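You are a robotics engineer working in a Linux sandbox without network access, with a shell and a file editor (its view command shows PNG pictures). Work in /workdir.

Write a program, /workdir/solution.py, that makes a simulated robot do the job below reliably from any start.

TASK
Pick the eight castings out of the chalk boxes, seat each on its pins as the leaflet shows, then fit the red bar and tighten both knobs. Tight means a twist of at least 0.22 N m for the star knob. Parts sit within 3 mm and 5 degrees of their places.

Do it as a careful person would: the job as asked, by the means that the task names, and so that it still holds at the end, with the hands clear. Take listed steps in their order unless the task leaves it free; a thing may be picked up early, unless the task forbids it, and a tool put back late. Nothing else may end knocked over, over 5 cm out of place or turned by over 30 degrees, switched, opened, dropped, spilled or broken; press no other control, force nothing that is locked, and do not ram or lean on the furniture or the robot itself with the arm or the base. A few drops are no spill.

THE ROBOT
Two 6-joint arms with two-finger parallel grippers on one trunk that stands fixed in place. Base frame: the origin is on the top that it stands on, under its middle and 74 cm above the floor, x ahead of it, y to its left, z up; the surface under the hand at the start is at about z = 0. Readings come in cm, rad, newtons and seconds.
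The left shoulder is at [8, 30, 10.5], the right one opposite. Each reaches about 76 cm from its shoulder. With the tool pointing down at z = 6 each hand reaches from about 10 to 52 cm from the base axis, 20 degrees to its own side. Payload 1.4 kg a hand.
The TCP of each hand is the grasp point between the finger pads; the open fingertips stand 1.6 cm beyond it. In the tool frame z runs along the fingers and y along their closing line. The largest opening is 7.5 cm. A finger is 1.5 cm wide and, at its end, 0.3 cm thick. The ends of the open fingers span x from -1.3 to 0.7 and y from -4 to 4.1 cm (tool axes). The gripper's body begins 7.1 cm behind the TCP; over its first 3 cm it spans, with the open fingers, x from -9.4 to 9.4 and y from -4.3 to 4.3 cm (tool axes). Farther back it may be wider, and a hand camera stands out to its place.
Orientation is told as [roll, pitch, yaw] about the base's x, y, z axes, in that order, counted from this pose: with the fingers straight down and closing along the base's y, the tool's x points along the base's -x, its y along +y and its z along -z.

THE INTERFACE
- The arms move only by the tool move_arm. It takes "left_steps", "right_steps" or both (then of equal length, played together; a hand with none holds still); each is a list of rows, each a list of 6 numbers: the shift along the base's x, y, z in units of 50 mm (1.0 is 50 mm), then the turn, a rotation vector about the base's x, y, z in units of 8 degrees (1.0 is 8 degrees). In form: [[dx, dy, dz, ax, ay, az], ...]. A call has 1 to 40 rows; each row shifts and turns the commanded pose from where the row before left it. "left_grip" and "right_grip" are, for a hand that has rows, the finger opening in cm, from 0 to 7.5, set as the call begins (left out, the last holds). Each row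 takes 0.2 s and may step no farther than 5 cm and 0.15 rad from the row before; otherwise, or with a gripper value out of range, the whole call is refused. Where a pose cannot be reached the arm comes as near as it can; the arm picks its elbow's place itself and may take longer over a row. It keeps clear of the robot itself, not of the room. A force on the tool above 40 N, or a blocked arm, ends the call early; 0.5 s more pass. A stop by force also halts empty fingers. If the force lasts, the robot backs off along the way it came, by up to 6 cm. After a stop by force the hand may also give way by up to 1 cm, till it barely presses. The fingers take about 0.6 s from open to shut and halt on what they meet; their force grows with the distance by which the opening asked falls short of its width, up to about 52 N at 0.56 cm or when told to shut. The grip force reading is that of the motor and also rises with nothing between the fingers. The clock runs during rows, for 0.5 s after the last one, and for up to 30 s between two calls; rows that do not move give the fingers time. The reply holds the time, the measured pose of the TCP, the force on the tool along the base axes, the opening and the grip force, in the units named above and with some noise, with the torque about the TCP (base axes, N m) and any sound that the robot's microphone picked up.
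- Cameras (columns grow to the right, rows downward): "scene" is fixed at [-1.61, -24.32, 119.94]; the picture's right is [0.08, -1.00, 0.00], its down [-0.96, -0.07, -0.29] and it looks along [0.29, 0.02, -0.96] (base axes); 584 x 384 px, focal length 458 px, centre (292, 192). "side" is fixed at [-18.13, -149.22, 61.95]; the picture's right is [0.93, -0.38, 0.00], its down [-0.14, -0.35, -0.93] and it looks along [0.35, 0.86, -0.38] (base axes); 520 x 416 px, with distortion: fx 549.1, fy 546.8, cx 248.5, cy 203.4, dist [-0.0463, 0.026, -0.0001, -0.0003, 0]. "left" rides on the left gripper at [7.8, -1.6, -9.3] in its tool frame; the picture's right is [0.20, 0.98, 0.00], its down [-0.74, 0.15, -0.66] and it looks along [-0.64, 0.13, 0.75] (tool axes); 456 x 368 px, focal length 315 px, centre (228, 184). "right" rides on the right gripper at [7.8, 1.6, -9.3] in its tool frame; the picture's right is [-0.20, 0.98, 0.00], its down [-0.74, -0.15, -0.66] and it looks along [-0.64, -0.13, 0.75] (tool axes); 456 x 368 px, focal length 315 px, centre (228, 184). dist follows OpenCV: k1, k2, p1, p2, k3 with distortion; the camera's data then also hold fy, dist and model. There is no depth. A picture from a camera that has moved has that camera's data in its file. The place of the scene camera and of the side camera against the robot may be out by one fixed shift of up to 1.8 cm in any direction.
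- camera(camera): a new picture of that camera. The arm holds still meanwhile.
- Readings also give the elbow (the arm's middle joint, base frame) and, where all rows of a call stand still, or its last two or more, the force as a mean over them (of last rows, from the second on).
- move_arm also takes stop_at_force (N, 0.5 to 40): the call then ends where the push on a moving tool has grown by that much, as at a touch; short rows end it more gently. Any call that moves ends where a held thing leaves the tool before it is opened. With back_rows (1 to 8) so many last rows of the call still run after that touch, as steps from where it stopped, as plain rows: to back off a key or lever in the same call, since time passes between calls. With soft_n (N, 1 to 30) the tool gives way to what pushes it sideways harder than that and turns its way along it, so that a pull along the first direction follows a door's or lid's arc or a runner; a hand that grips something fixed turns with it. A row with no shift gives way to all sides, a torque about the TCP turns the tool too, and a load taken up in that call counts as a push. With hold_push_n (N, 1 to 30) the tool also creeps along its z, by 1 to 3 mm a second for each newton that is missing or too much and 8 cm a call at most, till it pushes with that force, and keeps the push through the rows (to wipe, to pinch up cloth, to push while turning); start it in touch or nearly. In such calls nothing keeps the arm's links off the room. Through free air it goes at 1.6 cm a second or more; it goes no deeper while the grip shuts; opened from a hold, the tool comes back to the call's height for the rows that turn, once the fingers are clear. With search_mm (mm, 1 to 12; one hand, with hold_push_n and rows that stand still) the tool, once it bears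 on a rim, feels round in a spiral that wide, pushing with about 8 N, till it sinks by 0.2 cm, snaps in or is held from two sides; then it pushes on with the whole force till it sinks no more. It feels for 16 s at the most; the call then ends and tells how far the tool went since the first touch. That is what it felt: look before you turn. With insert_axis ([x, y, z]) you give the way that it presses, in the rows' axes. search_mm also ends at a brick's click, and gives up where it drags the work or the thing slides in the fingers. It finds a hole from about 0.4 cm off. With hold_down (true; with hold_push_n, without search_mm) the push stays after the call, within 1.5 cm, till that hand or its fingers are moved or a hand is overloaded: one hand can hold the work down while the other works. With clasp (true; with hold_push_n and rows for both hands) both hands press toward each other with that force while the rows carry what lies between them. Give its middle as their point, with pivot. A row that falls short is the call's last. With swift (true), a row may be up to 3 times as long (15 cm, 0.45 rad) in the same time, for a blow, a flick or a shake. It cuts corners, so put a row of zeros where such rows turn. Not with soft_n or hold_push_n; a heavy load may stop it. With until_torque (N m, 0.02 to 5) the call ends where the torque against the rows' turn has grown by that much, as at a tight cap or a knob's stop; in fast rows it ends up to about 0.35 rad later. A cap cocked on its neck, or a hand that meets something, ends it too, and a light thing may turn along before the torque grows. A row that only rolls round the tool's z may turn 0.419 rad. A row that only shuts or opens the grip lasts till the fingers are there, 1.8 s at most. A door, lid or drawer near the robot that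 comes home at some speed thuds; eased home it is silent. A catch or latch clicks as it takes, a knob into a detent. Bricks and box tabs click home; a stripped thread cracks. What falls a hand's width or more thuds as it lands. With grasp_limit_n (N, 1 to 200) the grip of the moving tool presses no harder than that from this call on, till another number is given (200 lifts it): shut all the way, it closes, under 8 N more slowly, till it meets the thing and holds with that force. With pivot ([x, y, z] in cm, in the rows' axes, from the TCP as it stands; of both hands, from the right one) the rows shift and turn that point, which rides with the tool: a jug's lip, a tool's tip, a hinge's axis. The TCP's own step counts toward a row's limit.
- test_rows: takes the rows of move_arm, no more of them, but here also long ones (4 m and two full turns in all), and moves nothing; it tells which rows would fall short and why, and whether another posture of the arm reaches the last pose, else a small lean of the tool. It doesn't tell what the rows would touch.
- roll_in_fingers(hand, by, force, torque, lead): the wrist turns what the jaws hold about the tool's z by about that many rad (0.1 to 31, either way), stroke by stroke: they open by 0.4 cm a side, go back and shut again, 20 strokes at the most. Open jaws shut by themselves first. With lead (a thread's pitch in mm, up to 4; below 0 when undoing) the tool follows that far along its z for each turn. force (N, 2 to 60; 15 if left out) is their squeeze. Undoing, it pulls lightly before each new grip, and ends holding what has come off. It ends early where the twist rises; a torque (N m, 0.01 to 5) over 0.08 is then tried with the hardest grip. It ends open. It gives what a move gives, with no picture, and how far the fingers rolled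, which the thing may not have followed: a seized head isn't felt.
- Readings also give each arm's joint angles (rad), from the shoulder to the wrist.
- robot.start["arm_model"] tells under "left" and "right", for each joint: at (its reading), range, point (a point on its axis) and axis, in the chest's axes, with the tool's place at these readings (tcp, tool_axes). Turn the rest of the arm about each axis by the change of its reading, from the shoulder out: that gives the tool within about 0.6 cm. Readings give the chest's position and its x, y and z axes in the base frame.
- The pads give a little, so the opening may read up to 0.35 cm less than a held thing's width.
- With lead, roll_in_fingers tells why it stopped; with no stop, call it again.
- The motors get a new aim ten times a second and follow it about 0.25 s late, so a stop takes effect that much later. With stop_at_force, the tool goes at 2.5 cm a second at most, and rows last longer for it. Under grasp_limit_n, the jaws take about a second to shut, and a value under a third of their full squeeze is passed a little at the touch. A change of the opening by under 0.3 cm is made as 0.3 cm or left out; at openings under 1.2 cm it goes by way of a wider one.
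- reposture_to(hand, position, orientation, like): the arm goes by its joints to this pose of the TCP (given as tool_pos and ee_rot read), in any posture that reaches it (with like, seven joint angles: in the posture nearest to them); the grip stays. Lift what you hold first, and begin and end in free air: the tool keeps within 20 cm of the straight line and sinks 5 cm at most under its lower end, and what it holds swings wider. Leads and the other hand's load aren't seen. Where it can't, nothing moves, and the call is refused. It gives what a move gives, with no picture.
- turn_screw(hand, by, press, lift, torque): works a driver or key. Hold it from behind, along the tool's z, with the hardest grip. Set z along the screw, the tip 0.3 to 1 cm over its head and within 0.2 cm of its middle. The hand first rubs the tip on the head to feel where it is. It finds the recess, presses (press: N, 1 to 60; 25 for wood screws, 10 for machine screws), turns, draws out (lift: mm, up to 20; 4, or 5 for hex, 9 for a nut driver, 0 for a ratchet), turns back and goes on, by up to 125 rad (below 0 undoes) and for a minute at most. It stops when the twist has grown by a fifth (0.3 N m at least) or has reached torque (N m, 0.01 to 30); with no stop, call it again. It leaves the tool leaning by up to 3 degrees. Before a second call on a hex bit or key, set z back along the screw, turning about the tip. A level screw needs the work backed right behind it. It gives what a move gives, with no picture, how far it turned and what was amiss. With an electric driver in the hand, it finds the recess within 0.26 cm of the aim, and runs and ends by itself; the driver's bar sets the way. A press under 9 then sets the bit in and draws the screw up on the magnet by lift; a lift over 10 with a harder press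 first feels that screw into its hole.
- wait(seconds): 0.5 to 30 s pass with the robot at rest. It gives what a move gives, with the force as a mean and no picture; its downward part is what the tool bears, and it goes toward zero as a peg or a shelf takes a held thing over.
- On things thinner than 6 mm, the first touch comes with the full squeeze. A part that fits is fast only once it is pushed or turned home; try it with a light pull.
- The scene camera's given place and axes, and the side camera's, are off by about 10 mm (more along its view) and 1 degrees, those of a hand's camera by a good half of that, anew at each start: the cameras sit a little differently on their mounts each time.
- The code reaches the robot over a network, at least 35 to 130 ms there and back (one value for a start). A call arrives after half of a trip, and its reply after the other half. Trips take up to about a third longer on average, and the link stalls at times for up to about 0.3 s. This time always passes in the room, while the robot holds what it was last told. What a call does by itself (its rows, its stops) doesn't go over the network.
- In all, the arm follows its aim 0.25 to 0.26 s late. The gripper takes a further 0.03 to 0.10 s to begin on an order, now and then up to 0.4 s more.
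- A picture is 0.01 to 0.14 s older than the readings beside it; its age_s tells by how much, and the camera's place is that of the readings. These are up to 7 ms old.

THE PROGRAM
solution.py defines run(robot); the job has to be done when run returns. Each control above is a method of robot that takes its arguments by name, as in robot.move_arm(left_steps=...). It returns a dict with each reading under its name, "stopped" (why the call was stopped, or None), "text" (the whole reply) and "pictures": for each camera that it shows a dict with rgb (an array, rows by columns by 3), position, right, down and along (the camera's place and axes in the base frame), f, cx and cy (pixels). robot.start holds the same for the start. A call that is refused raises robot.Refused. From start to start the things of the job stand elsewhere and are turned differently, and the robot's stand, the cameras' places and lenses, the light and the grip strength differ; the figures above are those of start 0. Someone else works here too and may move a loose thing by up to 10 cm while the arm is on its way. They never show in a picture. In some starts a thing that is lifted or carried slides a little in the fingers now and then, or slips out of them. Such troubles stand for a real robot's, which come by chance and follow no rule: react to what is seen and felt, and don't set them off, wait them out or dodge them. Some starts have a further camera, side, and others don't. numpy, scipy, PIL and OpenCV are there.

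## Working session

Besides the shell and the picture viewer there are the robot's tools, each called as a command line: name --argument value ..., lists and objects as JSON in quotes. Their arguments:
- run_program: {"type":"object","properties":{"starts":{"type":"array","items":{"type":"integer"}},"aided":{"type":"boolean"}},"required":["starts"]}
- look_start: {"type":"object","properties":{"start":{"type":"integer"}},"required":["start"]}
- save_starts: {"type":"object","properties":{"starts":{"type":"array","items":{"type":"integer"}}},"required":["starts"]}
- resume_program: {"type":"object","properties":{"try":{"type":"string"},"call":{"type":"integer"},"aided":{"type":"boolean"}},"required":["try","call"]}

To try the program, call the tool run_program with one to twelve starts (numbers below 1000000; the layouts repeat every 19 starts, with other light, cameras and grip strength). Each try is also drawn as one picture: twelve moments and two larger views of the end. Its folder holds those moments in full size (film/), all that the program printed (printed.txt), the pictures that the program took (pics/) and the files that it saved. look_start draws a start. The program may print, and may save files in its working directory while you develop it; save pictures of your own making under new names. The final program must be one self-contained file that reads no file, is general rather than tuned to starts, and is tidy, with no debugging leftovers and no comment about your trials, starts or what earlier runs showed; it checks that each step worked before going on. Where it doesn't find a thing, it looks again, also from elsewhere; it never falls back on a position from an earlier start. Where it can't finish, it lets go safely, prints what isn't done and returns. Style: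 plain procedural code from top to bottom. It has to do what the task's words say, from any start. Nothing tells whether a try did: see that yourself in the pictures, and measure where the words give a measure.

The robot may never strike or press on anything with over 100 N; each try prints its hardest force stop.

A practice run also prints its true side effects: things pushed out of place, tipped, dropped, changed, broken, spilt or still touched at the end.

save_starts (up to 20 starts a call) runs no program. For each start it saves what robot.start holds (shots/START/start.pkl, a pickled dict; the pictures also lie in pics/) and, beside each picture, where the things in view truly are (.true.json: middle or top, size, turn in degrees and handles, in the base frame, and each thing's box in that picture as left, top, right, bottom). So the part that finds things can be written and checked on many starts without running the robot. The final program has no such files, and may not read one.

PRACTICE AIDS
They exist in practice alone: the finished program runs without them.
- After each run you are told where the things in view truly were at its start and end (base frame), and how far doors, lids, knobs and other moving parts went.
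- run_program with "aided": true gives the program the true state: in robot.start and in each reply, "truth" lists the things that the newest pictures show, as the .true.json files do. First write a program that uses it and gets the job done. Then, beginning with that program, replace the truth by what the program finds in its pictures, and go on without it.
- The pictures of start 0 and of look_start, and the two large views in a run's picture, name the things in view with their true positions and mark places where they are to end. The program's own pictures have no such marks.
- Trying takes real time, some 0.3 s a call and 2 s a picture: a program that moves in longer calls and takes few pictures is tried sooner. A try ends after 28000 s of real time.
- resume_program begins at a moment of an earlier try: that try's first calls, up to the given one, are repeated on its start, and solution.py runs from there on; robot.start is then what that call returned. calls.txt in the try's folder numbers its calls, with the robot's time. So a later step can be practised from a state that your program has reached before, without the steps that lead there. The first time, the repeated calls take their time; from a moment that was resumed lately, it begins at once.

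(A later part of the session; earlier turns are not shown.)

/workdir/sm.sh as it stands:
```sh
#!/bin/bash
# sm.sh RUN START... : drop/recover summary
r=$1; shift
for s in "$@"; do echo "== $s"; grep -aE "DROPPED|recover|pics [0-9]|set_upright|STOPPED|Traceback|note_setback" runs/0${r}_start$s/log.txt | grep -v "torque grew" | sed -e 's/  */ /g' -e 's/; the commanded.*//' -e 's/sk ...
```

run_program --starts '[209,210,211,212,213,214,218,221,222,224,225,226]' --aided true

```text
start 209: the program ran to its end; ended at 1221 s after 532 calls; force stops 0; side effects: none; picture: runs/015_start209/film.png
truly, at the start (base frame, cm): left-hand steering arm middle [35.5, -70.9, 1.0], turned -126.0 degrees; right-hand hub carrier middle [8.8, -13.2, 1.0], turned -136.0 degrees; drop link middle [29.6, 23.8, 1.0], turned -66.0 degrees; right-hand caliper bracket middle [13.3, -53.4, 1.0], turned 97.0 degrees; left-hand caliper bracket middle [32.9, 2.0, 1.0], turned -108.0 degrees; wishbone middle [45.4, -49.8, 1.0], turned 66.0 degrees; right-hand steering arm middle [11.7, 15.3, 1.0], turned -167.0 degrees; left-hand hub carrier middle [50.8, -72.1, 1.0], turned -7.0 degrees; keeper bar middle [50.5, -19.4, 1.2], turned -90.0 degrees; star knob middle [50.0, 12.3, 1.4], turned 14.0 degrees; star knob middle [63.4, -58.9, 1.4], turned 2.0 degrees; calculator middle [66.5, 31.0, 1.0], turned -102.0 degrees
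truly, at the end (base frame, cm): left-hand steering arm middle [37.7, -14.2, 2.8], turned -90.0 degrees; right-hand hub carrier middle [37.6, -21.4, 2.8], turned -90.0 degrees; drop link middle [37.7, -28.6, 2.8], turned -90.0 degrees; right-hand caliper bracket middle [37.7, -35.8, 2.8], turned -90.0 degrees; left-hand caliper bracket middle [26.3, -14.2, 2.8], turned 90.0 degrees; wishbone middle [26.7, -21.4, 2.8], turned 90.0 degrees; right-hand steering arm middle [26.3, -28.6, 2.8], turned 90.0 degrees; left-hand hub carrier middle [26.4, -35.8, 2.8], turned 91.0 degrees; keeper bar middle [32.0, -25.1, 5.0], turned -90.0 degrees; star knob middle [32.0, -9.2, 6.0], turned -43.0 degrees; star knob middle [32.0, -40.8, 6.0], turned 60.0 degrees
Done: castings seated, bar fitted, both knobs tight.

start 210: the program ran to its end; ended at 1332 s after 584 calls; force stops 0; side effects: none; picture: runs/015_start210/film.png
truly, at the start (base frame, cm): left-hand steering arm middle [26.4, -60.5, 1.0], turned 120.0 degrees; right-hand hub carrier middle [13.1, -13.8, 1.0], turned -16.0 degrees; drop link middle [47.5, 15.2, 1.0], turned 165.0 degrees; right-hand caliper bracket middle [17.0, -47.1, 1.0], turned 106.0 degrees; left-hand caliper bracket middle [45.1, -1.8, 1.0], turned 72.0 degrees; wishbone middle [54.3, -50.2, 1.0], turned -71.0 degrees; right-hand steering arm middle [9.0, 10.3, 1.0], turned 0.0 degrees; left-hand hub carrier middle [7.7, -63.1, 1.0], turned -151.0 degrees; keeper bar middle [47.9, -26.5, 1.2], turned -93.0 degrees; star knob middle [37.8, 7.0, 1.4], turned 147.0 degrees; star knob middle [46.4, -68.8, 1.4], turned 44.0 degrees; pin jig leaflet middle [65.0, -19.0, 13.3], turned -91.0 degrees; calculator middle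 [66.5, 31.0, 1.0], turned -102.0 degrees
truly, at the end (base frame, cm): left-hand steering arm middle [37.7, -14.2, 2.8], turned -90.0 degrees; right-hand hub carrier middle [37.6, -21.4, 2.8], turned -90.0 degrees; drop link middle [37.7, -28.6, 2.8], turned -91.0 degrees; right-hand caliper bracket middle [37.7, -35.8, 2.8], turned -90.0 degrees; left-hand caliper bracket middle [26.3, -14.2, 2.8], turned 90.0 degrees; wishbone middle [26.6, -21.4, 2.8], turned 90.0 degrees; right-hand steering arm middle [26.4, -28.6, 2.8], turned 90.0 degrees; left-hand hub carrier middle [26.4, -35.8, 2.8], turned 90.0 degrees; keeper bar middle [32.0, -24.9, 5.0], turned -90.0 degrees; star knob middle [32.0, -9.2, 6.0], turned 118.0 degrees; star knob middle [32.0, -40.8, 6.0], turned 120.0 degrees
Done: castings seated, bar fitted, both knobs tight.

start 211: the program ran to its end; ended at 1328 s after 564 calls; force stops 0; side effects: none; picture: runs/015_start211/film.png
truly, at the start (base frame, cm): left-hand steering arm middle [44.0, -63.0, 1.0], turned 89.0 degrees; right-hand hub carrier middle [4.7, -12.2, 1.0], turned 85.0 degrees; drop link middle [49.4, 16.4, 1.0], turned -91.0 degrees; right-hand caliper bracket middle [8.4, -62.0, 1.0], turned 105.0 degrees; left-hand caliper bracket middle [31.8, 4.1, 1.0], turned 34.0 degrees; wishbone middle [31.2, -62.6, 1.0], turned -173.0 degrees; right-hand steering arm middle [16.3, 11.1, 1.0], turned 66.0 degrees; left-hand hub carrier middle [29.9, -49.2, 1.0], turned -12.0 degrees; keeper bar middle [48.7, -32.6, 1.2], turned -90.0 degrees; star knob middle [60.9, 2.9, 1.4], turned 85.0 degrees; star knob middle [52.9, -56.5, 1.4], turned 111.0 degrees; calculator middle [66.5, 31.0, 1.0], turned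 -102.0 degrees
truly, at the end (base frame, cm): left-hand steering arm middle [37.7, -14.2, 2.8], turned -90.0 degrees; right-hand hub carrier middle [37.6, -21.4, 2.8], turned -90.0 degrees; drop link middle [37.7, -28.6, 2.8], turned -90.0 degrees; right-hand caliper bracket middle [37.7, -35.8, 2.8], turned -90.0 degrees; left-hand caliper bracket middle [26.3, -14.2, 2.8], turned 90.0 degrees; wishbone middle [26.6, -21.4, 2.8], turned 90.0 degrees; right-hand steering arm middle [26.3, -28.6, 2.8], turned 90.0 degrees; left-hand hub carrier middle [26.4, -35.7, 2.8], turned 90.0 degrees; keeper bar middle [32.0, -25.1, 5.0], turned 90.0 degrees; star knob middle [32.0, -9.2, 6.0], turned -179.0 degrees; star knob middle [32.0, -40.8, 6.0], turned 120.0 degrees
Done: castings seated, bar fitted, both knobs tight.

start 212: the program ran to its end; ended at 1378 s after 604 calls; force stops 0; side effects: none; picture: runs/015_start212/film.png
truly, at the start (base frame, cm): left-hand steering arm middle [57.3, -21.1, 1.0], turned -175.0 degrees; right-hand hub carrier middle [9.7, 11.4, 1.0], turned -149.0 degrees; drop link middle [47.5, 49.7, 1.0], turned 154.0 degrees; right-hand caliper bracket middle [17.5, -13.2, 1.0], turned -105.0 degrees; left-hand caliper bracket middle [32.6, 39.1, 1.0], turned -64.0 degrees; wishbone middle [46.8, -28.8, 1.0], turned 161.0 degrees; right-hand steering arm middle [22.9, 60.3, 1.0], turned 21.0 degrees; left-hand hub carrier middle [35.5, -15.5, 1.0], turned 138.0 degrees; keeper bar middle [48.9, 16.1, 1.2], turned -85.0 degrees; star knob middle [37.4, 54.6, 1.4], turned 3.0 degrees; star knob middle [47.1, -7.4, 1.4], turned 49.0 degrees; pin jig leaflet middle [64.6, 12.6, 13.3], turned -92.0 degrees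; tape measure middle [68.5, -46.0, 3.3], turned -60.0 degrees
truly, at the end (base frame, cm): left-hand steering arm middle [37.7, 20.8, 2.8], turned -90.0 degrees; right-hand hub carrier middle [37.6, 13.6, 2.8], turned -90.0 degrees; drop link middle [37.7, 6.4, 2.8], turned -90.0 degrees; right-hand caliper bracket middle [37.7, -0.8, 2.8], turned -90.0 degrees; left-hand caliper bracket middle [26.3, 20.8, 2.8], turned 90.0 degrees; wishbone middle [26.7, 13.6, 2.8], turned 90.0 degrees; right-hand steering arm middle [26.4, 6.4, 2.8], turned 90.0 degrees; left-hand hub carrier middle [26.4, -0.8, 2.8], turned 91.0 degrees; keeper bar middle [31.9, 10.1, 5.0], turned -90.0 degrees; star knob middle [32.0, 25.8, 6.0], turned 12.0 degrees; star knob middle [32.0, -5.8, 6.0], turned 77.0 degrees
Done: castings seated, bar fitted, both knobs tight.

start 213: the program ran to its end; ended at 1186 s after 500 calls; force stops 0; side effects: none; picture: runs/015_start213/film.png
truly, at the start (base frame, cm): left-hand steering arm middle [27.4, -43.0, 1.0], turned 166.0 degrees; right-hand hub carrier middle [14.3, 14.9, 1.0], turned 26.0 degrees; drop link middle [32.4, 48.3, 1.0], turned 177.0 degrees; right-hand caliper bracket middle [37.7, -28.9, 1.0], turned 68.0 degrees; left-hand caliper bracket middle [37.6, 18.7, 1.0], turned -46.0 degrees; wishbone middle [38.0, -38.6, 1.0], turned 96.0 degrees; right-hand steering arm middle [21.5, 42.4, 1.0], turned 131.0 degrees; keeper bar middle [49.4, -3.3, 1.2], turned -91.0 degrees; star knob middle [40.1, 38.6, 1.4], turned 107.0 degrees; star knob middle [52.4, -30.3, 1.4], turned -66.0 degrees; calculator middle [66.5, 51.0, 1.0], turned -102.0 degrees; pin jig leaflet middle [64.7, -0.4, 13.3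], turned -91.0 degrees; tape measure middle [68.5, -61.0, 3.3], turned -60.0 degrees
truly, at the end (base frame, cm): left-hand steering arm middle [37.6, 5.8, 2.8], turned -90.0 degrees; right-hand hub carrier middle [37.6, -1.4, 2.8], turned -90.0 degrees; drop link middle [37.7, -8.6, 2.8], turned -91.0 degrees; right-hand caliper bracket middle [37.7, -15.8, 2.8], turned -90.0 degrees; left-hand caliper bracket middle [26.3, 5.8, 2.8], turned 90.0 degrees; wishbone middle [26.6, -1.4, 2.8], turned 90.0 degrees; right-hand steering arm middle [26.4, -8.6, 2.8], turned 90.0 degrees; left-hand hub carrier middle [26.4, -15.8, 2.8], turned 90.0 degrees; keeper bar middle [32.1, -5.0, 5.0], turned -90.0 degrees; star knob middle [32.0, 10.8, 6.0], turned 57.0 degrees; star knob middle [32.0, -20.8, 6.0], turned 165.0 degrees
Done: castings seated, bar fitted, both knobs tight.

start 214: the program ran to its end; ended at 1422 s after 601 calls; force stops 0; side effects: none; picture: runs/015_start214/film.png
truly, at the start (base frame, cm): left-hand steering arm middle [23.6, -12.0, 1.0], turned -86.0 degrees; right-hand hub carrier middle [32.5, 43.0, 1.0], turned -84.0 degrees; drop link middle [21.6, 66.5, 1.0], turned 27.0 degrees; right-hand caliper bracket middle [24.6, -3.5, 1.0], turned -85.0 degrees; left-hand caliper bracket middle [38.8, 51.1, 1.0], turned 94.0 degrees; wishbone middle [59.5, -7.3, 1.0], turned 107.0 degrees; right-hand steering arm middle [21.3, 53.5, 1.0], turned 28.0 degrees; left-hand hub carrier middle [22.3, -31.5, 1.0], turned 134.0 degrees; keeper bar middle [42.4, 12.4, 1.2], turned -90.0 degrees; star knob middle [12.5, 40.2, 1.4], turned -178.0 degrees; star knob middle [38.0, -19.4, 1.4], turned -25.0 degrees; tape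 measure middle [63.5, -36.0, 3.3], turned -60.0 degrees
truly, at the end (base frame, cm): left-hand steering arm middle [32.6, 30.8, 2.8], turned -90.0 degrees; right-hand hub carrier middle [32.6, 23.6, 2.8], turned -90.0 degrees; drop link middle [32.7, 16.4, 2.8], turned -90.0 degrees; right-hand caliper bracket middle [32.7, 9.2, 2.8], turned -90.0 degrees; left-hand caliper bracket middle [21.3, 30.8, 2.8], turned 90.0 degrees; wishbone middle [21.6, 23.6, 2.8], turned 90.0 degrees; right-hand steering arm middle [21.4, 16.4, 2.8], turned 90.0 degrees; left-hand hub carrier middle [21.4, 9.2, 2.8], turned 91.0 degrees; keeper bar middle [27.0, 20.0, 5.0], turned -90.0 degrees; star knob middle [27.0, 4.2, 6.0], turned 106.0 degrees; star knob middle [27.0, 35.8, 6.0], turned -17.0 degrees
Done: castings seated, bar fitted, both knobs tight.

start 218: the program ran to its end; ended at 1678 s after 727 calls; force stops 0; side effects: none; picture: runs/015_start218/film.png
truly, at the start (base frame, cm): left-hand steering arm middle [33.6, -20.0, 1.0], turned -173.0 degrees; right-hand hub carrier middle [9.9, 51.3, 1.0], turned -91.0 degrees; drop link middle [47.4, 64.7, 1.0], turned -96.0 degrees; right-hand caliper bracket middle [15.0, -1.9, 1.0], turned 137.0 degrees; left-hand caliper bracket middle [37.3, 55.5, 1.0], turned -62.0 degrees; wishbone middle [44.9, -4.0, 1.0], turned 43.0 degrees; right-hand steering arm middle [14.7, 64.8, 1.0], turned 63.0 degrees; left-hand hub carrier middle [18.9, -26.9, 1.0], turned -127.0 degrees; keeper bar middle [50.4, 27.2, 1.2], turned -90.0 degrees; star knob middle [60.9, 50.9, 1.4], turned -176.0 degrees; star knob middle [29.1, -9.4, 1.4], turned -42.0 degrees; tape measure middle [68.5, -31.0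, 3.3], turned -60.0 degrees
truly, at the end (base frame, cm): left-hand steering arm middle [37.7, 35.8, 2.8], turned -90.0 degrees; right-hand hub carrier middle [37.6, 28.6, 2.8], turned -90.0 degrees; drop link middle [37.7, 21.4, 2.8], turned -90.0 degrees; right-hand caliper bracket middle [37.7, 14.2, 2.8], turned -90.0 degrees; left-hand caliper bracket middle [26.3, 35.8, 2.8], turned 90.0 degrees; wishbone middle [26.7, 28.6, 2.8], turned 90.0 degrees; right-hand steering arm middle [26.3, 21.4, 2.8], turned 90.0 degrees; left-hand hub carrier middle [26.4, 14.2, 2.8], turned 90.0 degrees; keeper bar middle [32.0, 25.1, 5.0], turned -90.0 degrees; star knob middle [72.0, 41.5, 1.7], turned -147.0 degrees; star knob middle [32.0, 40.8, 6.0], turned 102.0 degrees
Not done: right knob

start 221: the program ran to its end; ended at 1315 s after 608 calls; force stops 0; side effects: none; picture: runs/015_start221/film.png
truly, at the start (base frame, cm): left-hand steering arm middle [49.6, -16.2, 1.0], turned -56.0 degrees; right-hand hub carrier middle [17.0, 43.7, 1.0], turned -55.0 degrees; drop link middle [23.9, 62.8, 1.0], turned -92.0 degrees; right-hand caliper bracket middle [12.6, 9.0, 1.0], turned 172.0 degrees; left-hand caliper bracket middle [40.8, 54.3, 1.0], turned -38.0 degrees; wishbone middle [50.0, -1.5, 1.0], turned 175.0 degrees; right-hand steering arm middle [6.1, 59.7, 1.0], turned -163.0 degrees; left-hand hub carrier middle [16.3, -19.7, 1.0], turned -141.0 degrees; keeper bar middle [49.4, 24.0, 1.2], turned -99.0 degrees; star knob middle [55.4, 55.4, 1.4], turned 172.0 degrees; star knob middle [25.1, -3.6, 1.4], turned 104.0 degrees; tape measure middle [68.5, -31.0, 3.3], turned -60.0 degrees
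truly, at the end (base frame, cm): left-hand steering arm middle [37.6, 35.8, 2.8], turned -89.0 degrees; right-hand hub carrier middle [37.6, 28.6, 2.8], turned -90.0 degrees; drop link middle [37.7, 21.4, 2.8], turned -89.0 degrees; right-hand caliper bracket middle [37.7, 14.2, 2.8], turned -90.0 degrees; left-hand caliper bracket middle [26.3, 35.8, 2.8], turned 90.0 degrees; wishbone middle [26.7, 28.6, 2.8], turned 90.0 degrees; right-hand steering arm middle [26.4, 21.4, 2.8], turned 90.0 degrees; left-hand hub carrier middle [26.4, 14.2, 2.8], turned 90.0 degrees; keeper bar middle [32.0, 25.0, 5.0], turned 90.0 degrees; star knob middle [32.0, 40.8, 6.0], turned 120.0 degrees; star knob middle [32.0, 9.2, 6.0], turned 62.0 degrees
Done: castings seated, bar fitted, both knobs tight.

start 222: the program ran to its end; ended at 1304 s after 561 calls; force stops 0; side effects: none; picture: runs/015_start222/film.png
truly, at the start (base frame, cm): left-hand steering arm middle [46.0, -26.4, 1.0], turned 28.0 degrees; right-hand hub carrier middle [18.9, 40.3, 1.0], turned 177.0 degrees; drop link middle [31.4, 65.1, 1.0], turned 108.0 degrees; right-hand caliper bracket middle [35.3, -8.7, 1.0], turned 2.0 degrees; left-hand caliper bracket middle [47.8, 40.9, 1.0], turned 49.0 degrees; wishbone middle [15.2, -15.8, 1.0], turned -138.0 degrees; right-hand steering arm middle [10.8, 53.9, 1.0], turned 62.0 degrees; left-hand hub carrier middle [27.2, -33.7, 1.0], turned -24.0 degrees; keeper bar middle [48.3, 14.8, 1.2], turned -91.0 degrees; star knob middle [29.1, 39.9, 1.4], turned -80.0 degrees; star knob middle [27.9, -23.5, 1.4], turned 90.0 degrees; pin jig leaflet middle [63.8, 11.5, 13.3], turned -85.0 degrees; tape measure middle [68.5, -41.0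, 3.3], turned -60.0 degrees
truly, at the end (base frame, cm): left-hand steering arm middle [37.6, 25.8, 2.8], turned -90.0 degrees; right-hand hub carrier middle [37.6, 18.6, 2.8], turned -90.0 degrees; drop link middle [37.7, 11.4, 2.8], turned -90.0 degrees; right-hand caliper bracket middle [37.7, 4.2, 2.8], turned -90.0 degrees; left-hand caliper bracket middle [26.3, 25.8, 2.8], turned 90.0 degrees; wishbone middle [26.6, 18.6, 2.8], turned 90.0 degrees; right-hand steering arm middle [26.4, 11.4, 2.8], turned 90.0 degrees; left-hand hub carrier middle [26.4, 4.2, 2.8], turned 90.0 degrees; keeper bar middle [32.1, 15.0, 5.0], turned -90.0 degrees; star knob middle [32.0, -0.8, 6.0], turned 14.0 degrees; star knob middle [32.0, 30.8, 6.0], turned 80.0 degrees
Done: castings seated, bar fitted, both knobs tight.

start 224: the program ran to its end; ended at 1568 s after 664 calls; force stops 0; side effects: none; picture: runs/015_start224/film.png
truly, at the start (base frame, cm): left-hand steering arm middle [41.1, -33.1, 1.0], turned 175.0 degrees; right-hand hub carrier middle [13.6, 14.5, 1.0], turned 129.0 degrees; drop link middle [56.2, 28.3, 1.0], turned -74.0 degrees; right-hand caliper bracket middle [21.4, -31.4, 1.0], turned 100.0 degrees; left-hand caliper bracket middle [40.8, 23.7, 1.0], turned 48.0 degrees; wishbone middle [25.0, -47.3, 1.0], turned 99.0 degrees; right-hand steering arm middle [27.7, 26.1, 1.0], turned -37.0 degrees; left-hand hub carrier middle [53.4, -47.8, 1.0], turned -72.0 degrees; keeper bar middle [50.2, -8.3, 1.2], turned 88.0 degrees; star knob middle [41.3, 14.3, 1.4], turned 39.0 degrees; star knob middle [62.5, -33.8, 1.4], turned 11.0 degrees; calculator middle [66.5, 51.0, 1.0], turned -102.0 degrees; pin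 jig leaflet middle [65.6, -8.0, 13.3], turned -88.0 degrees
truly, at the end (base frame, cm): left-hand steering arm middle [37.6, 5.8, 2.8], turned -90.0 degrees; right-hand hub carrier middle [37.6, -1.4, 2.8], turned -90.0 degrees; drop link middle [37.7, -8.6, 2.8], turned -89.0 degrees; right-hand caliper bracket middle [37.7, -15.8, 2.8], turned -90.0 degrees; left-hand caliper bracket middle [26.3, 5.8, 2.8], turned 90.0 degrees; wishbone middle [26.6, -1.4, 2.8], turned 90.0 degrees; right-hand steering arm middle [26.4, -8.6, 2.8], turned 90.0 degrees; left-hand hub carrier middle [26.4, -15.8, 2.8], turned 90.0 degrees; keeper bar middle [32.0, -5.1, 5.0], turned 90.0 degrees; star knob middle [32.0, 10.8, 6.0], turned -74.0 degrees; star knob middle [32.0, -20.8, 6.0], turned -135.0 degrees
Done: castings seated, bar fitted, both knobs tight.

start 225: the program ran to its end; ended at 1282 s after 570 calls; force stops 0; side effects: none; picture: runs/015_start225/film.png
truly, at the start (base frame, cm): left-hand steering arm middle [37.1, -23.8, 1.0], turned -163.0 degrees; right-hand hub carrier middle [15.4, 48.1, 1.0], turned 25.0 degrees; drop link middle [1.1, 47.8, 1.0], turned 96.0 degrees; right-hand caliper bracket middle [13.2, -0.2, 1.0], turned -92.0 degrees; left-hand caliper bracket middle [31.9, 59.2, 1.0], turned -49.0 degrees; wishbone middle [22.0, -28.9, 1.0], turned 56.0 degrees; right-hand steering arm middle [16.8, 70.6, 1.0], turned 109.0 degrees; left-hand hub carrier middle [22.6, -14.9, 1.0], turned -71.0 degrees; keeper bar middle [45.7, 26.4, 1.2], turned -92.0 degrees; star knob middle [35.3, 40.8, 1.4], turned -147.0 degrees; star knob middle [42.3, -11.2, 1.4], turned 101.0 degrees; pin jig leaflet middle [61.2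, 19.4, 13.3], turned -93.0 degrees; tape measure middle [63.5, -36.0, 3.3], turned -60.0 degrees
truly, at the end (base frame, cm): left-hand steering arm middle [32.7, 30.8, 2.8], turned -90.0 degrees; right-hand hub carrier middle [32.6, 23.6, 2.8], turned -90.0 degrees; drop link middle [32.7, 16.4, 2.8], turned -91.0 degrees; right-hand caliper bracket middle [32.7, 9.2, 2.8], turned -90.0 degrees; left-hand caliper bracket middle [21.3, 30.8, 2.8], turned 90.0 degrees; wishbone middle [21.6, 23.6, 2.8], turned 90.0 degrees; right-hand steering arm middle [21.4, 16.4, 2.8], turned 90.0 degrees; left-hand hub carrier middle [21.4, 9.2, 2.8], turned 91.0 degrees; keeper bar middle [27.0, 19.9, 5.0], turned -90.0 degrees; star knob middle [27.0, 35.8, 6.0], turned 105.0 degrees; star knob middle [27.0, 4.2, 6.0], turned 151.0 degrees
Done: castings seated, bar fitted, both knobs tight.

start 226: the program ran to its end; ended at 1349 s after 593 calls; force stops 0; side effects: none; picture: runs/015_start226/film.png
truly, at the start (base frame, cm): left-hand steering arm middle [40.6, -13.8, 1.0], turned -111.0 degrees; right-hand hub carrier middle [25.0, 57.9, 1.0], turned -168.0 degrees; drop link middle [-0.8, 51.1, 1.0], turned 26.0 degrees; right-hand caliper bracket middle [14.4, 5.5, 1.0], turned -159.0 degrees; left-hand caliper bracket middle [51.4, 57.7, 1.0], turned -74.0 degrees; wishbone middle [36.5, 3.5, 1.0], turned -64.0 degrees; right-hand steering arm middle [29.7, 78.2, 1.0], turned -55.0 degrees; left-hand hub carrier middle [20.3, -9.7, 1.0], turned -49.0 degrees; keeper bar middle [43.5, 29.6, 1.2], turned -90.0 degrees; star knob middle [39.9, 58.1, 1.4], turned 138.0 degrees; star knob middle [51.8, 2.5, 1.4], turned 167.0 degrees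; pin jig leaflet middle [60.9, 29.6, 13.3], turned -93.0 degrees; tape measure middle [63.5, -26.0, 3.3], turned -60.0 degrees
truly, at the end (base frame, cm): left-hand steering arm middle [32.7, 40.8, 2.8], turned -90.0 degrees; right-hand hub carrier middle [32.6, 33.7, 2.8], turned -90.0 degrees; drop link middle [32.7, 26.4, 2.8], turned -91.0 degrees; right-hand caliper bracket middle [32.7, 19.2, 2.8], turned -90.0 degrees; left-hand caliper bracket middle [21.3, 40.8, 2.8], turned 90.0 degrees; wishbone middle [21.7, 33.6, 2.8], turned 90.0 degrees; right-hand steering arm middle [21.3, 26.4, 2.8], turned 90.0 degrees; left-hand hub carrier middle [21.4, 19.2, 2.8], turned 90.0 degrees; keeper bar middle [27.0, 29.9, 5.0], turned -90.0 degrees; star knob middle [27.0, 45.8, 6.0], turned 13.0 degrees; star knob middle [27.0, 14.2, 6.0], turned -121.0 degrees
Done: castings seated, bar fitted, both knobs tight.
```

```bash
cd /workdir; ls; ls runs | tail -30; cat rand.txt | tail -30 | cut -c1-200; pgrep -af t_rand
```

```text
V.pkl
a1.py
a2.py
a3.py
a4.py
ba.py
ba2.pkl
ba2.py
ba3.py
ba4.py
best.pkl
build.sh
cal.py
dev.py
dv.py
e1.py
e2.py
e3.py
e4.py
e5.py
ed.py
fing.py
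fing2.py
found.pkl
hooks.py
kin.py
lint.py
p1.txt
p2.txt
pics
pl.py
probeL.pkl
rand.pkl
rand.txt
rows.pkl
runs
shots
sm.sh
sol.py
sol_bg.py
solution.py
src
src_011
start0
t7.py
t_all.py
t_app.py
t_bias.py
t_c107.py
t_cal.py
t_cases.py
t_ch.py
t_chroma.py
t_col.py
t_dist.py
t_ev.py
t_f2.py
t_fall.py
t_fr.py
t_hand.py
t_k.py
t_knob.py
t_ks.py
t_ks2.py
t_load.py
t_loc.py
t_mv.py
t_near.py
t_plan.py
t_probe.py
t_probe2.py
t_r2.py
t_rand.py
t_right.py
t_sc2.py
t_scene.py
t_show.py
t_v.py
truth.py
v
views.pkl
vis.py
x1.py
x2.py
x3.py
x4.py
013_start101
013_start102
013_start103
013_start104
013_start105
013_start44
013_start46
013_start48
014_start100
014_start102
014_start104
014_start105
014_start106
014_start107
014_start108
014_start109
014_start110
014_start111
015_start209
015_start210
015_start211
015_start212
015_start213
015_start214
015_start218
015_start221
015_start222
015_start224
015_start225
015_start226
21 wishbone FAIL 0 0 [ 4.91 11.62] -65 jig [ 31. -25.]
21 wishbone FAIL 1 0 [ 4.91 11.62] -65 jig [ 31. -25.]
28 near caliper bracket FAIL 0 0 [62.83 48.77] -109 jig [32. 25.]
28 near caliper bracket FAIL 1 0 [62.83 48.77] -109 jig [32. 25.]
47 far hub carrier cramped 0 1 [61.88 49.43] -107 jig [32. 25.]
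68 near steering arm FAIL 0 0 [62.64 35.7 ] -10 jig [27. 14.]
68 near steering arm FAIL 1 0 [62.64 35.7 ] -10 jig [27. 14.]
end 1323
```

```bash
cd /workdir; wc -l src/*.py
```

```text
   133 src/00_head.py
    95 src/10_geom.py
   114 src/20_edges.py
   194 src/30_models.py
   215 src/40_find.py
   289 src/50_arm.py
   150 src/60_see.py
   159 src/65_things.py
   119 src/70_plan.py
   131 src/75_fallen.py
   206 src/80_handle.py
   136 src/82_right.py
   105 src/85_knob.py
   105 src/90_run.py
  2151 total
```

```bash
cd /workdir; W=170 N=60 ./sm.sh 15 218 | cut -c1-200 | head -70; cat runs/015_start218/printed.txt | tail -20 | cut -c1-220; wc -c sol.py
```

```text
== 218
 56 179.5 note_setback far hub carrier {side=left grip=4 spot=None turn=0.00 spare=2.00}
 335 649.3 note_setback left knob {side=left grip=229 spot=<28.00 48.00 0.00 yaw 15.0 tilt 0.0> turn=0.00 spare=2.00}
 350 671.2 note_setback left knob {side=left grip=229 spot=<22.00 48.00 0.00 yaw 15.0 tilt 0.0> turn=0.00 spare=2.00}
 355 677.9 recover left knob <60.32 51.26 -0.16 yaw 2.1 tilt 0.0> 0.00
 363 689.0 pics 102 found False [71.84 43.12 2.43] 125 TRUE [72.0, 41.5, 1.7] y-147 t59 [29.1, -9.4, 1.4] y-42 t0
 371 726.0 recover left knob <67.80 -27.80 0.00 yaw 0.0 tilt 0.0> 0.00
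 379 737.3 pics 109 found False [ 67.36 -29.66 0.61] 55 TRUE [72.0, 41.5, 1.7] y-147 t59 [29.1, -9.4, 1.4] y-42 t0
 522 1147.1 recover right knob <67.80 -27.80 0.00 yaw 0.0 tilt 0.0> 0.00
 530 1158.5 pics 139 found False [ 67.05 -29.78 0.7 ] 57 TRUE [72.0, 41.5, 1.7] y-147 t59 [32.0, 40.8, 6.0] y102 t0
 540 1194.7 recover right knob <10.80 56.20 0.00 yaw 0.0 tilt 0.0> 0.00
 548 1209.1 pics 147 found False [27.75 70.27 1.35] 46 TRUE [72.0, 41.5, 1.7] y-147 t59 [32.0, 40.8, 6.0] y102 t0
 634 1438.5 recover right knob <67.80 -27.80 0.00 yaw 0.0 tilt 0.0> 0.00
 642 1450.2 pics 187 found False [ 67.06 -29.75 0.73] 57 TRUE [72.0, 41.5, 1.7] y-147 t59 [32.0, 40.8, 6.0] y102 t0
Not done: right knob
109069 sol.py
```

```bash
cd /workdir; cat src/00_head.py src/90_run.py
```

```text
"""Load the pin jig: seat eight castings, fit the red keeper bar, tighten both star knobs.

Lengths are in cm and angles in rad. A pose is a 4 x 4 matrix. The scene camera gives the rough
places. The hand cameras give the exact ones: they see the fingers, the thing between them and
the yellow outlines on the jig in one picture, so the arms' own errors drop out.
"""
import cv2
import numpy as np
from numpy.linalg import inv, norm
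from scipy.ndimage import map_coordinates
from scipy.optimize import minimize
from scipy.spatial.distance import cdist
from scipy.spatial.transform import Rotation

DEG = np.pi / 180
PIXEL_WEIGHT = 0.5

# ---------------------------------------------------------------- the robot

SIDES = ("left", "right")
BASE = {"left": (6.0, 30.0), "right": (6.0, -30.0)}
SHOULDER_Z, SHOULDER_OUT, UPPER_ARM, FOREARM = 10.5, 2.0, 26.4, (24.5, 6.0)
WRIST, HAND, TCP_OUT = 7.39, 16.64, 4.4
DOWN = np.diag([-1.0, 1.0, -1.0, 1.0])
JOINT_RANGE = {"left": np.array([[-1.7, -1.2, 0.6, -1.5, -1.45, -2.03], [2.55, 2.0, 3.0, 1.52, 1.45, 2.03]]),
               "right": np.array([[-2.55, -1.2, 0.6, -1.5, -1.45, -2.03], [1.7, 2.0, 3.0, 1.52, 1.45, 2.03]])}
# Friction makes a joint trail its command by about TRAIL; LEVER is its distance from the tool.
TRAIL = np.array([0.4, 1.35, 1.2, 1.25, 0.97, 0.8]) * DEG
LEVER = np.array([40.0, 40.0, 36.0, 25.0, 18.0, 8.0])
# How far each joint gives, per cm of lever, under the weight of the bar.
GIVE = np.array([0.0, 0.05, 0.03, 0.3, 0.3, 0.3]) * DEG
# Postures of the left arm: drawn in, turned out of the other's way, and out of the scene camera's view.
TUCKED = np.array([0.0, 0.0, 1.55, 1.35, 0.0, 0.0])
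ASIDE = np.array([1.1, 0.0, 1.55, 1.35, 0.0, 0.0])
AWAY = np.array([2.45, 0.5, 1.2, 1.2, 0.0, 0.0])
OPEN, TIP = 7.5, 1.6
# The hand may lean about its closing line, fingers outward, to reach farther.
LEANS = np.array([-24, -16, -8, 0, 8, 16, 24, 32, 38, 44]) * DEG
CAMERA_AT, VIEW_RAY = np.array([7.8, 0.0, -9.3]), np.array([-0.49, 0.0, 0.872])
# A finger's outline as its camera sees it, in tool axes, y counted from the gripping face.
FINGER_OUTLINE = np.array([[0.52, 2.23, -4.33], [0.57, 0.85, -1.17], [0.62, 0.31, 1.56],
                           [0.56, 0.05, 1.5], [-0.55, 0.04, 1.46], [-2.81, 0.12, -0.99]])
# Its cross sections: z, least x, greatest x, inner y, outer y.
FINGER_SECTIONS = [(1.55, -0.55, 0.62, 0.0, 0.3), (-1.15, -2.9, 0.6, 0.05, 0.85),
                   (-4.3, -5.8, 0.7, 0.15, 2.3), (-7.0, -7.5, 0.9, 0.3, 3.6)]
# The arms refuse poses at which one of these balls (x, y, z, radius in tool axes) meets the robot's
# body, taken as upright rounded boxes: x, y, half length, half width, height, rounding.
GUARDS = np.array([(x, way * y, z, radius) for way in (-1, 1) for x, y, z, radius in
                   [(0.3, 4.9, -2.8, 1.3), (-0.5, 3.4, -4.8, 3.3), (-4.8, 0.6, -7.4, 6.9), (-4.8, 6.2, -5.6, 1.3),
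                    (8.9, 2.0, -9.4, 2.0)]])
BODY = [(6, 30, 0, 0, 10.65, 5.8), (6, 30, 4.0, 11.8, 3.7, 0), (6, -30, 0, 0, 10.65, 5.8), (6, -30, 4.0, 11.8, 3.7, 0),
        (0, 0, 0, 0, 100, 4.0)]
POST_ROOM = 7.5

# ---------------------------------------------------------------- the work

# A casting is a set of bosses (x, y, radius, bore radius) joined by webs (boss, boss, half
# width at each end). Boss 0 lies under the bar; x points from there to the edge of the jig.
CASTING_HEIGHT, WEB_HEIGHT, WEB_RIB = 2.0, 1.1, (0.25, 1.5)
SHAPES = {
    "steering arm": dict(bosses=[(0, 0, 1.1, 0.5), (3.4, 0, 1.1, 0.5), (8.2, 2.6, 1.2, 0.6)],
                         webs=[(0, 1, 0.92, 0.92), (1, 2, 0.92, 0.72)], pinned=[0, 2]),
    "hub carrier": dict(bosses=[(0, 0, 1.1, 0.5), (4.4, 0, 2.1, 1.3), (8.4, 2.4, 0.9, 0.4)],
                        webs=[(0, 1, 0.82, 1.3), (1, 2, 1.1, 0.61)], pinned=[0, 1]),
    "drop link": dict(bosses=[(0, 0, 1.1, 0.5), (8.0, 0, 1.5, 0.8)],
                      webs=[(0, 1, 0.71, 0.9)], pinned=[0, 1]),
    "caliper bracket": dict(bosses=[(0, 0, 1.1, 0.5), (8.4, 0, 1.1, 0.5), (3.0, 2.9, 1.0, 0.4)],
                            webs=[(0, 1, 0.61, 0.61), (1, 2, 0.61, 0.61), (0, 2, 0.61, 0.61)], pinned=[0, 1]),
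    "wishbone": dict(bosses=[(0, 0, 1.1, 0.5), (7.8, 1.8, 1.0, 0.5), (7.8, -1.8, 1.0, 0.5)],
                     webs=[(0, 1, 0.62, 0.62), (0, 2, 0.62, 0.62)], pinned=[0, 1, 2]),
}
# Where the jaws take each shape: x, y, the directions of the jaws' faces in degrees, width, cost.
# Grips that cost ROUGH_GRIP or more serve mainly to move a casting to a handier place.
ROUGH_GRIP, SECOND_MOVE = 2.0, 40.0
GRIPS = {
    "steering arm": [(5.4, 1.1, [28], 1.7, 0.2), (3.37, 0.12, [14], 2.3, 0.6), (8.3, 2.65, [8, 48], 2.4, 2.0),
                     (8.4, 2.7, [-5, 62], 2.5, 3.0), (-0.2, 0, [-15, 15], 2.3, 2.5), (-0.3, 0, [-30, 30], 2.4, 3.5)],
    "hub carrier": [(4.4, 0, [5, 15, 25], 4.2, 0.0), (4.4, 0, [-5, 35], 4.2, 0.4), (4.4, 0, [-15, 45], 4.2, 1.0),
                    (4.4, 0, [-25, 55], 4.3, 2.5)],
    "drop link": [(4.2, 0, [0], 1.65, 0.0), (8.0, 0, [-25, -12, 12, 25], 3.0, 2.0), (8.2, 0, [-40, 40], 3.1, 3.0)],
    "caliper bracket": [(3.0, 1.65, [0], 4.5, 0.0), (3.0, 1.6, [-10, 10], 4.6, 2.0), (8.6, 0, [-28, -14], 2.4, 3.0),
                        (-0.3, -0.1, [22, 37], 2.5, 3.5)],
    "wishbone": [(4.8, 0, [0], 3.9, 0.0), (7.8, 0, [0], 5.6, 2.0), (-0.2, 0, [-15, 15], 2.3, 3.0),
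                 (-0.3, 0, [-30, 30], 2.4, 4.0)],
}
# The jaws open by SPARE more than a grip's width; where there is no room for that, by LEAST_SPARE.
SPARE, LEAST_SPARE = 2.0, 1.0
# A fallen thing may be met with the jaws turned by this much about their x and z.
SKEWS = np.array([(0, 0), (20, 0), (-20, 0), (0, 15), (0, -15)]) * DEG
# The nests in the leaflet's order: shape, hand (-1 is its mirror image), row, y on the jig.
NESTS = {
    "far steering arm": ("steering arm", 1, 1, 9.48), "far hub carrier": ("hub carrier", -1, 1, 4.21),
    "drop link": ("drop link", 1, 1, -3.61), "far caliper bracket": ("caliper bracket", -1, 1, -9.43),
    "near caliper bracket": ("caliper bracket", 1, -1, 12.23), "wishbone": ("wishbone", 1, -1, 3.61),
    "near steering arm": ("steering arm", -1, -1, -4.97), "near hub carrier": ("hub carrier", 1, -1, -10.23),
}
ROW_X, OUTLINE_GAP = 1.52, 0.1
# The jig's origin is the middle of its plate's top.
PLATE_HALF, PLATE_TOP = (12.5, 17.8), 1.2
PAD_TOP, INNER_PIN_TOP, PIN_TOP, POST_TOP, STUD_TOP, STUD_Y = 0.6, 2.4, 3.7, 2.6, 4.5, 15.8
PAD_OUT, JIG_CELL = 0.35, 0.05
RIM_IN, RIM_OUT, RIM_Z, RING_POINTS = 0.01, 0.04, 0.03, 28
BAR_HALF, BAR_THICK, RIB_HALF, RIB_TOP = (17.2, 2.2), 0.8, (11.0, 0.6), 2.4
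KNOB_HEIGHT, KNOB_HUB, STAR_FOOT, STAR_CORE, LOBE_OUT, LOBE_RADIUS = 2.7, 0.8, 1.57, 1.39, 1.376, 0.53
# A knob drops by LEAD_IN onto its stud before the thread takes. It is turned on to TIGHT (N m).
LEAD_IN, PITCH, TIGHT, KNOB_OPENING = 0.33, 0.125, 0.6, 5.8
# A thing is lined up HOVER over its pins. If it doesn't go on, it is aimed a little aside the next time.
HOVER = 0.5
NUDGES = [(0, 0), (0, 0), (0.17, 0), (-0.17, 0), (0, 0.17), (0, -0.17)]
# How far from its nest a thing may seem to lie, along its own axes, when it is on its pins.
IN_NEST = {"casting": (0.35, 0.35, 0.35), "bar": (0.8, 0.35, 0.5), "knob": (0.5, 0.5, 0.5)}
LEAFLET_SLOPE, WALL_X = 2.75, 75.0
# The robot's post and the feet of its arms: x, y, radius, height.
FIXTURES = [(0, 0, 6.5, 4.0), (0, 0, 4.0, 100.0), (6, 30, 5.5, 30.0), (6, -30, 5.5, 30.0)]
FOOT_PLATE = (3.6, 11.4)
# The height maps: corner and number of cells.
MAP, MAP_CELL = (np.array([-30.0, -105.0]), (440, 840)), 0.25
# Where things are looked for: corner and size.
TABLE = np.array([-10.0, -90.0]), (85, 180)

# ---------------------------------------------------------------- the belief

# One vector holds what the hand cameras teach: the jig's x, y, yaw and z, the x, y and yaw of the
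# loose thing in view, and for each arm six joint offsets, two sags and the camera's tilt.
JIG_AT, LOOSE_AT = slice(0, 4), slice(4, 7)
ARM_AT = {"left": slice(7, 18), "right": slice(18, 29)}
DOUBT = np.r_[4.0, 4.0, 0.05, 0.1, 4.0, 4.0, 0.5, np.tile(np.repeat([2.0, 0.7, 0.6], [6, 2, 3]) * DEG, 2)]
VIEW_NOISE = np.array([0.3 * DEG] * 3 + [0.12] * 3)
# The views that calibrate an arm: x and y on the jig, and the hand's turn in degrees.
JIG_VIEWS = [(0, 0, 0), (-4, 8, -70), (4, -8, 70), (4, 8, 0), (-4, -8, 0)]
# How far a fit may stray from its prior, for a thing on the table and for one in the hand.
ON_TABLE = np.array([0.015, 0.015, 0.1, 0.6, 0.6, 0.3])
IN_HAND = np.array([0.03, 0.03, 0.1, 0.3, 0.3, 0.1])


# ---------------------------------------------------------------- the job

def new_job(robot):
    models = [*map(casting_model, NESTS), bar_model(), knob_model("left knob", 1), knob_model("right knob", -1)]
    return {"robot": robot, "arms": {side: new_arm(robot.start, side) for side in SIDES},
            "models": {model["name"]: model for model in models},
            "outlines": jig_map(), "jig": jig_model(), "body": body_model(), "belief": np.zeros(len(DOUBT)),
            "doubt": np.diag(DOUBT ** 2), "scene fix": np.eye(4), "jig seen": False, "leaflet": None,
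            "places": {}, "sure": set(), "done": set(), "fallen": set(), "stuck": set(), "dead ends": [],
            "bare": np.zeros(MAP[1], bool)}


def get_bearings(job):
    """Parks the arms, finds the jig and the leaflet, calibrates both arms, and surveys the table."""
    draw_maps(job)
    for arm in job["arms"].values():
        drive(job, arm, joint_path(arm["q"], TUCKED + [arm["q"][0], 0, 0, 0, 0, 0], 0.0, 5.0), rest=0)
        park(job, arm, AWAY)
    for posture in (AWAY, ASIDE, AWAY):
        for arm in job["arms"].values():
            park(job, arm, posture)
        pic = scene_picture(job)
        score, rough = spot_rectangle(pic, "blue", PLATE_HALF, PLATE_TOP)
        if score >= 0.2:
            break
    else:
        return False
    job["belief"][JIG_AT] = *rough[:2, 3], yaw_of(rough), PLATE_TOP
    job["jig seen"], job["leaflet"] = True, spot_leaflet(pic, rough)
    draw_maps(job)
    for side in sorted(SIDES, key=lambda side: -norm(rough[:2, 3] - BASE[side])):
        views = JIG_VIEWS if norm(rough[:2, 3] - BASE[side]) < 48 else JIG_VIEWS[:3]
        if not calibrate(job, job["arms"][side], views) and not calibrate(job, job["arms"][side], JIG_VIEWS[::-1]):
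            return False
    job["scene fix"] = shift(*(jig_of(job["belief"]) - rough)[:2, 3])
    pic["pose"] = job["scene fix"] @ pic["given"]
    job["leaflet"] = spot_leaflet(pic, jig_of(job["belief"]))
    survey(job, pic)
    return True


def install(job, name):
    """Gets one thing into its place on the jig, starting over from a new look after each mishap."""
    model = job["models"][name]
    for _ in range(12):
        if name in job["fallen"]:
            recover(job, name, job["places"][name], 18.0)
            job["fallen"].discard(name)
        if name in job["done"] | job["stuck"] or not find(job, name):
            return
        plan = plan_move(job, name) or plan_move(job, name, LEAST_SPARE)
        if plan is None:
            return
        arm, origin = job["arms"][plan["side"]], levelled(job["places"][name], 0.0)
        if not pick(job, arm, name, plan["grip"], plan["spare"]):
            note_setback(job, name, plan)
        elif plan["spot"] is not None:
            set_down(job, arm, plan["spot"])
        elif not seat(job, arm, plan["turn"]):
            if arm["thing"]:
                note_setback(job, name, plan)
                set_down(job, arm, origin)
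        elif model["kind"] == "knob":
            tighten(job, arm)
        else:
            let_go(job, arm, arm["gap"] + (1.1 if model["kind"] == "casting" else SPARE))
            if not check_off(job, arm, name):
                job["fallen"].add(name)
        if arm["gap"] < 0.5:
            let_go(job, arm, 0.0)


def load_jig(job):
    """The leaflet's steps in their order. A thing that fails is tried again after the others."""
    for step in (list(NESTS), ["red bar"], ["left knob", "right knob"]):
        for name in step + step:
            install(job, name)
        if not job["done"].issuperset(step):
            return


def clear_away(job):
    """Lays down whatever a hand still holds, and parks the arms."""
    draw_maps(job)
    for arm in job["arms"].values():
        if arm["thing"]:
            spots = free_spots(job, arm["thing"])
            spots = spots[leeway(job, arm["side"], spots @ inv(arm["held"])) > 0]
            here = thing_of(job, arm)
            set_down(job, arm, min(spots, key=lambda spot: norm(spot - here), default=levelled(here, 0.0)))
        park(job, arm, ASIDE)


def run(robot):
    job = new_job(robot)
    try:
        if get_bearings(job):
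            load_jig(job)
    except (robot.Refused, cv2.error, ValueError) as error:
        print("Stopped:", error)
    clear_away(job)
    left = [name for name in job["models"] if name not in job["done"]]
    print("Not done: " + ", ".join(left) if left else "Done: castings seated, bar fitted, both knobs tight.")
```

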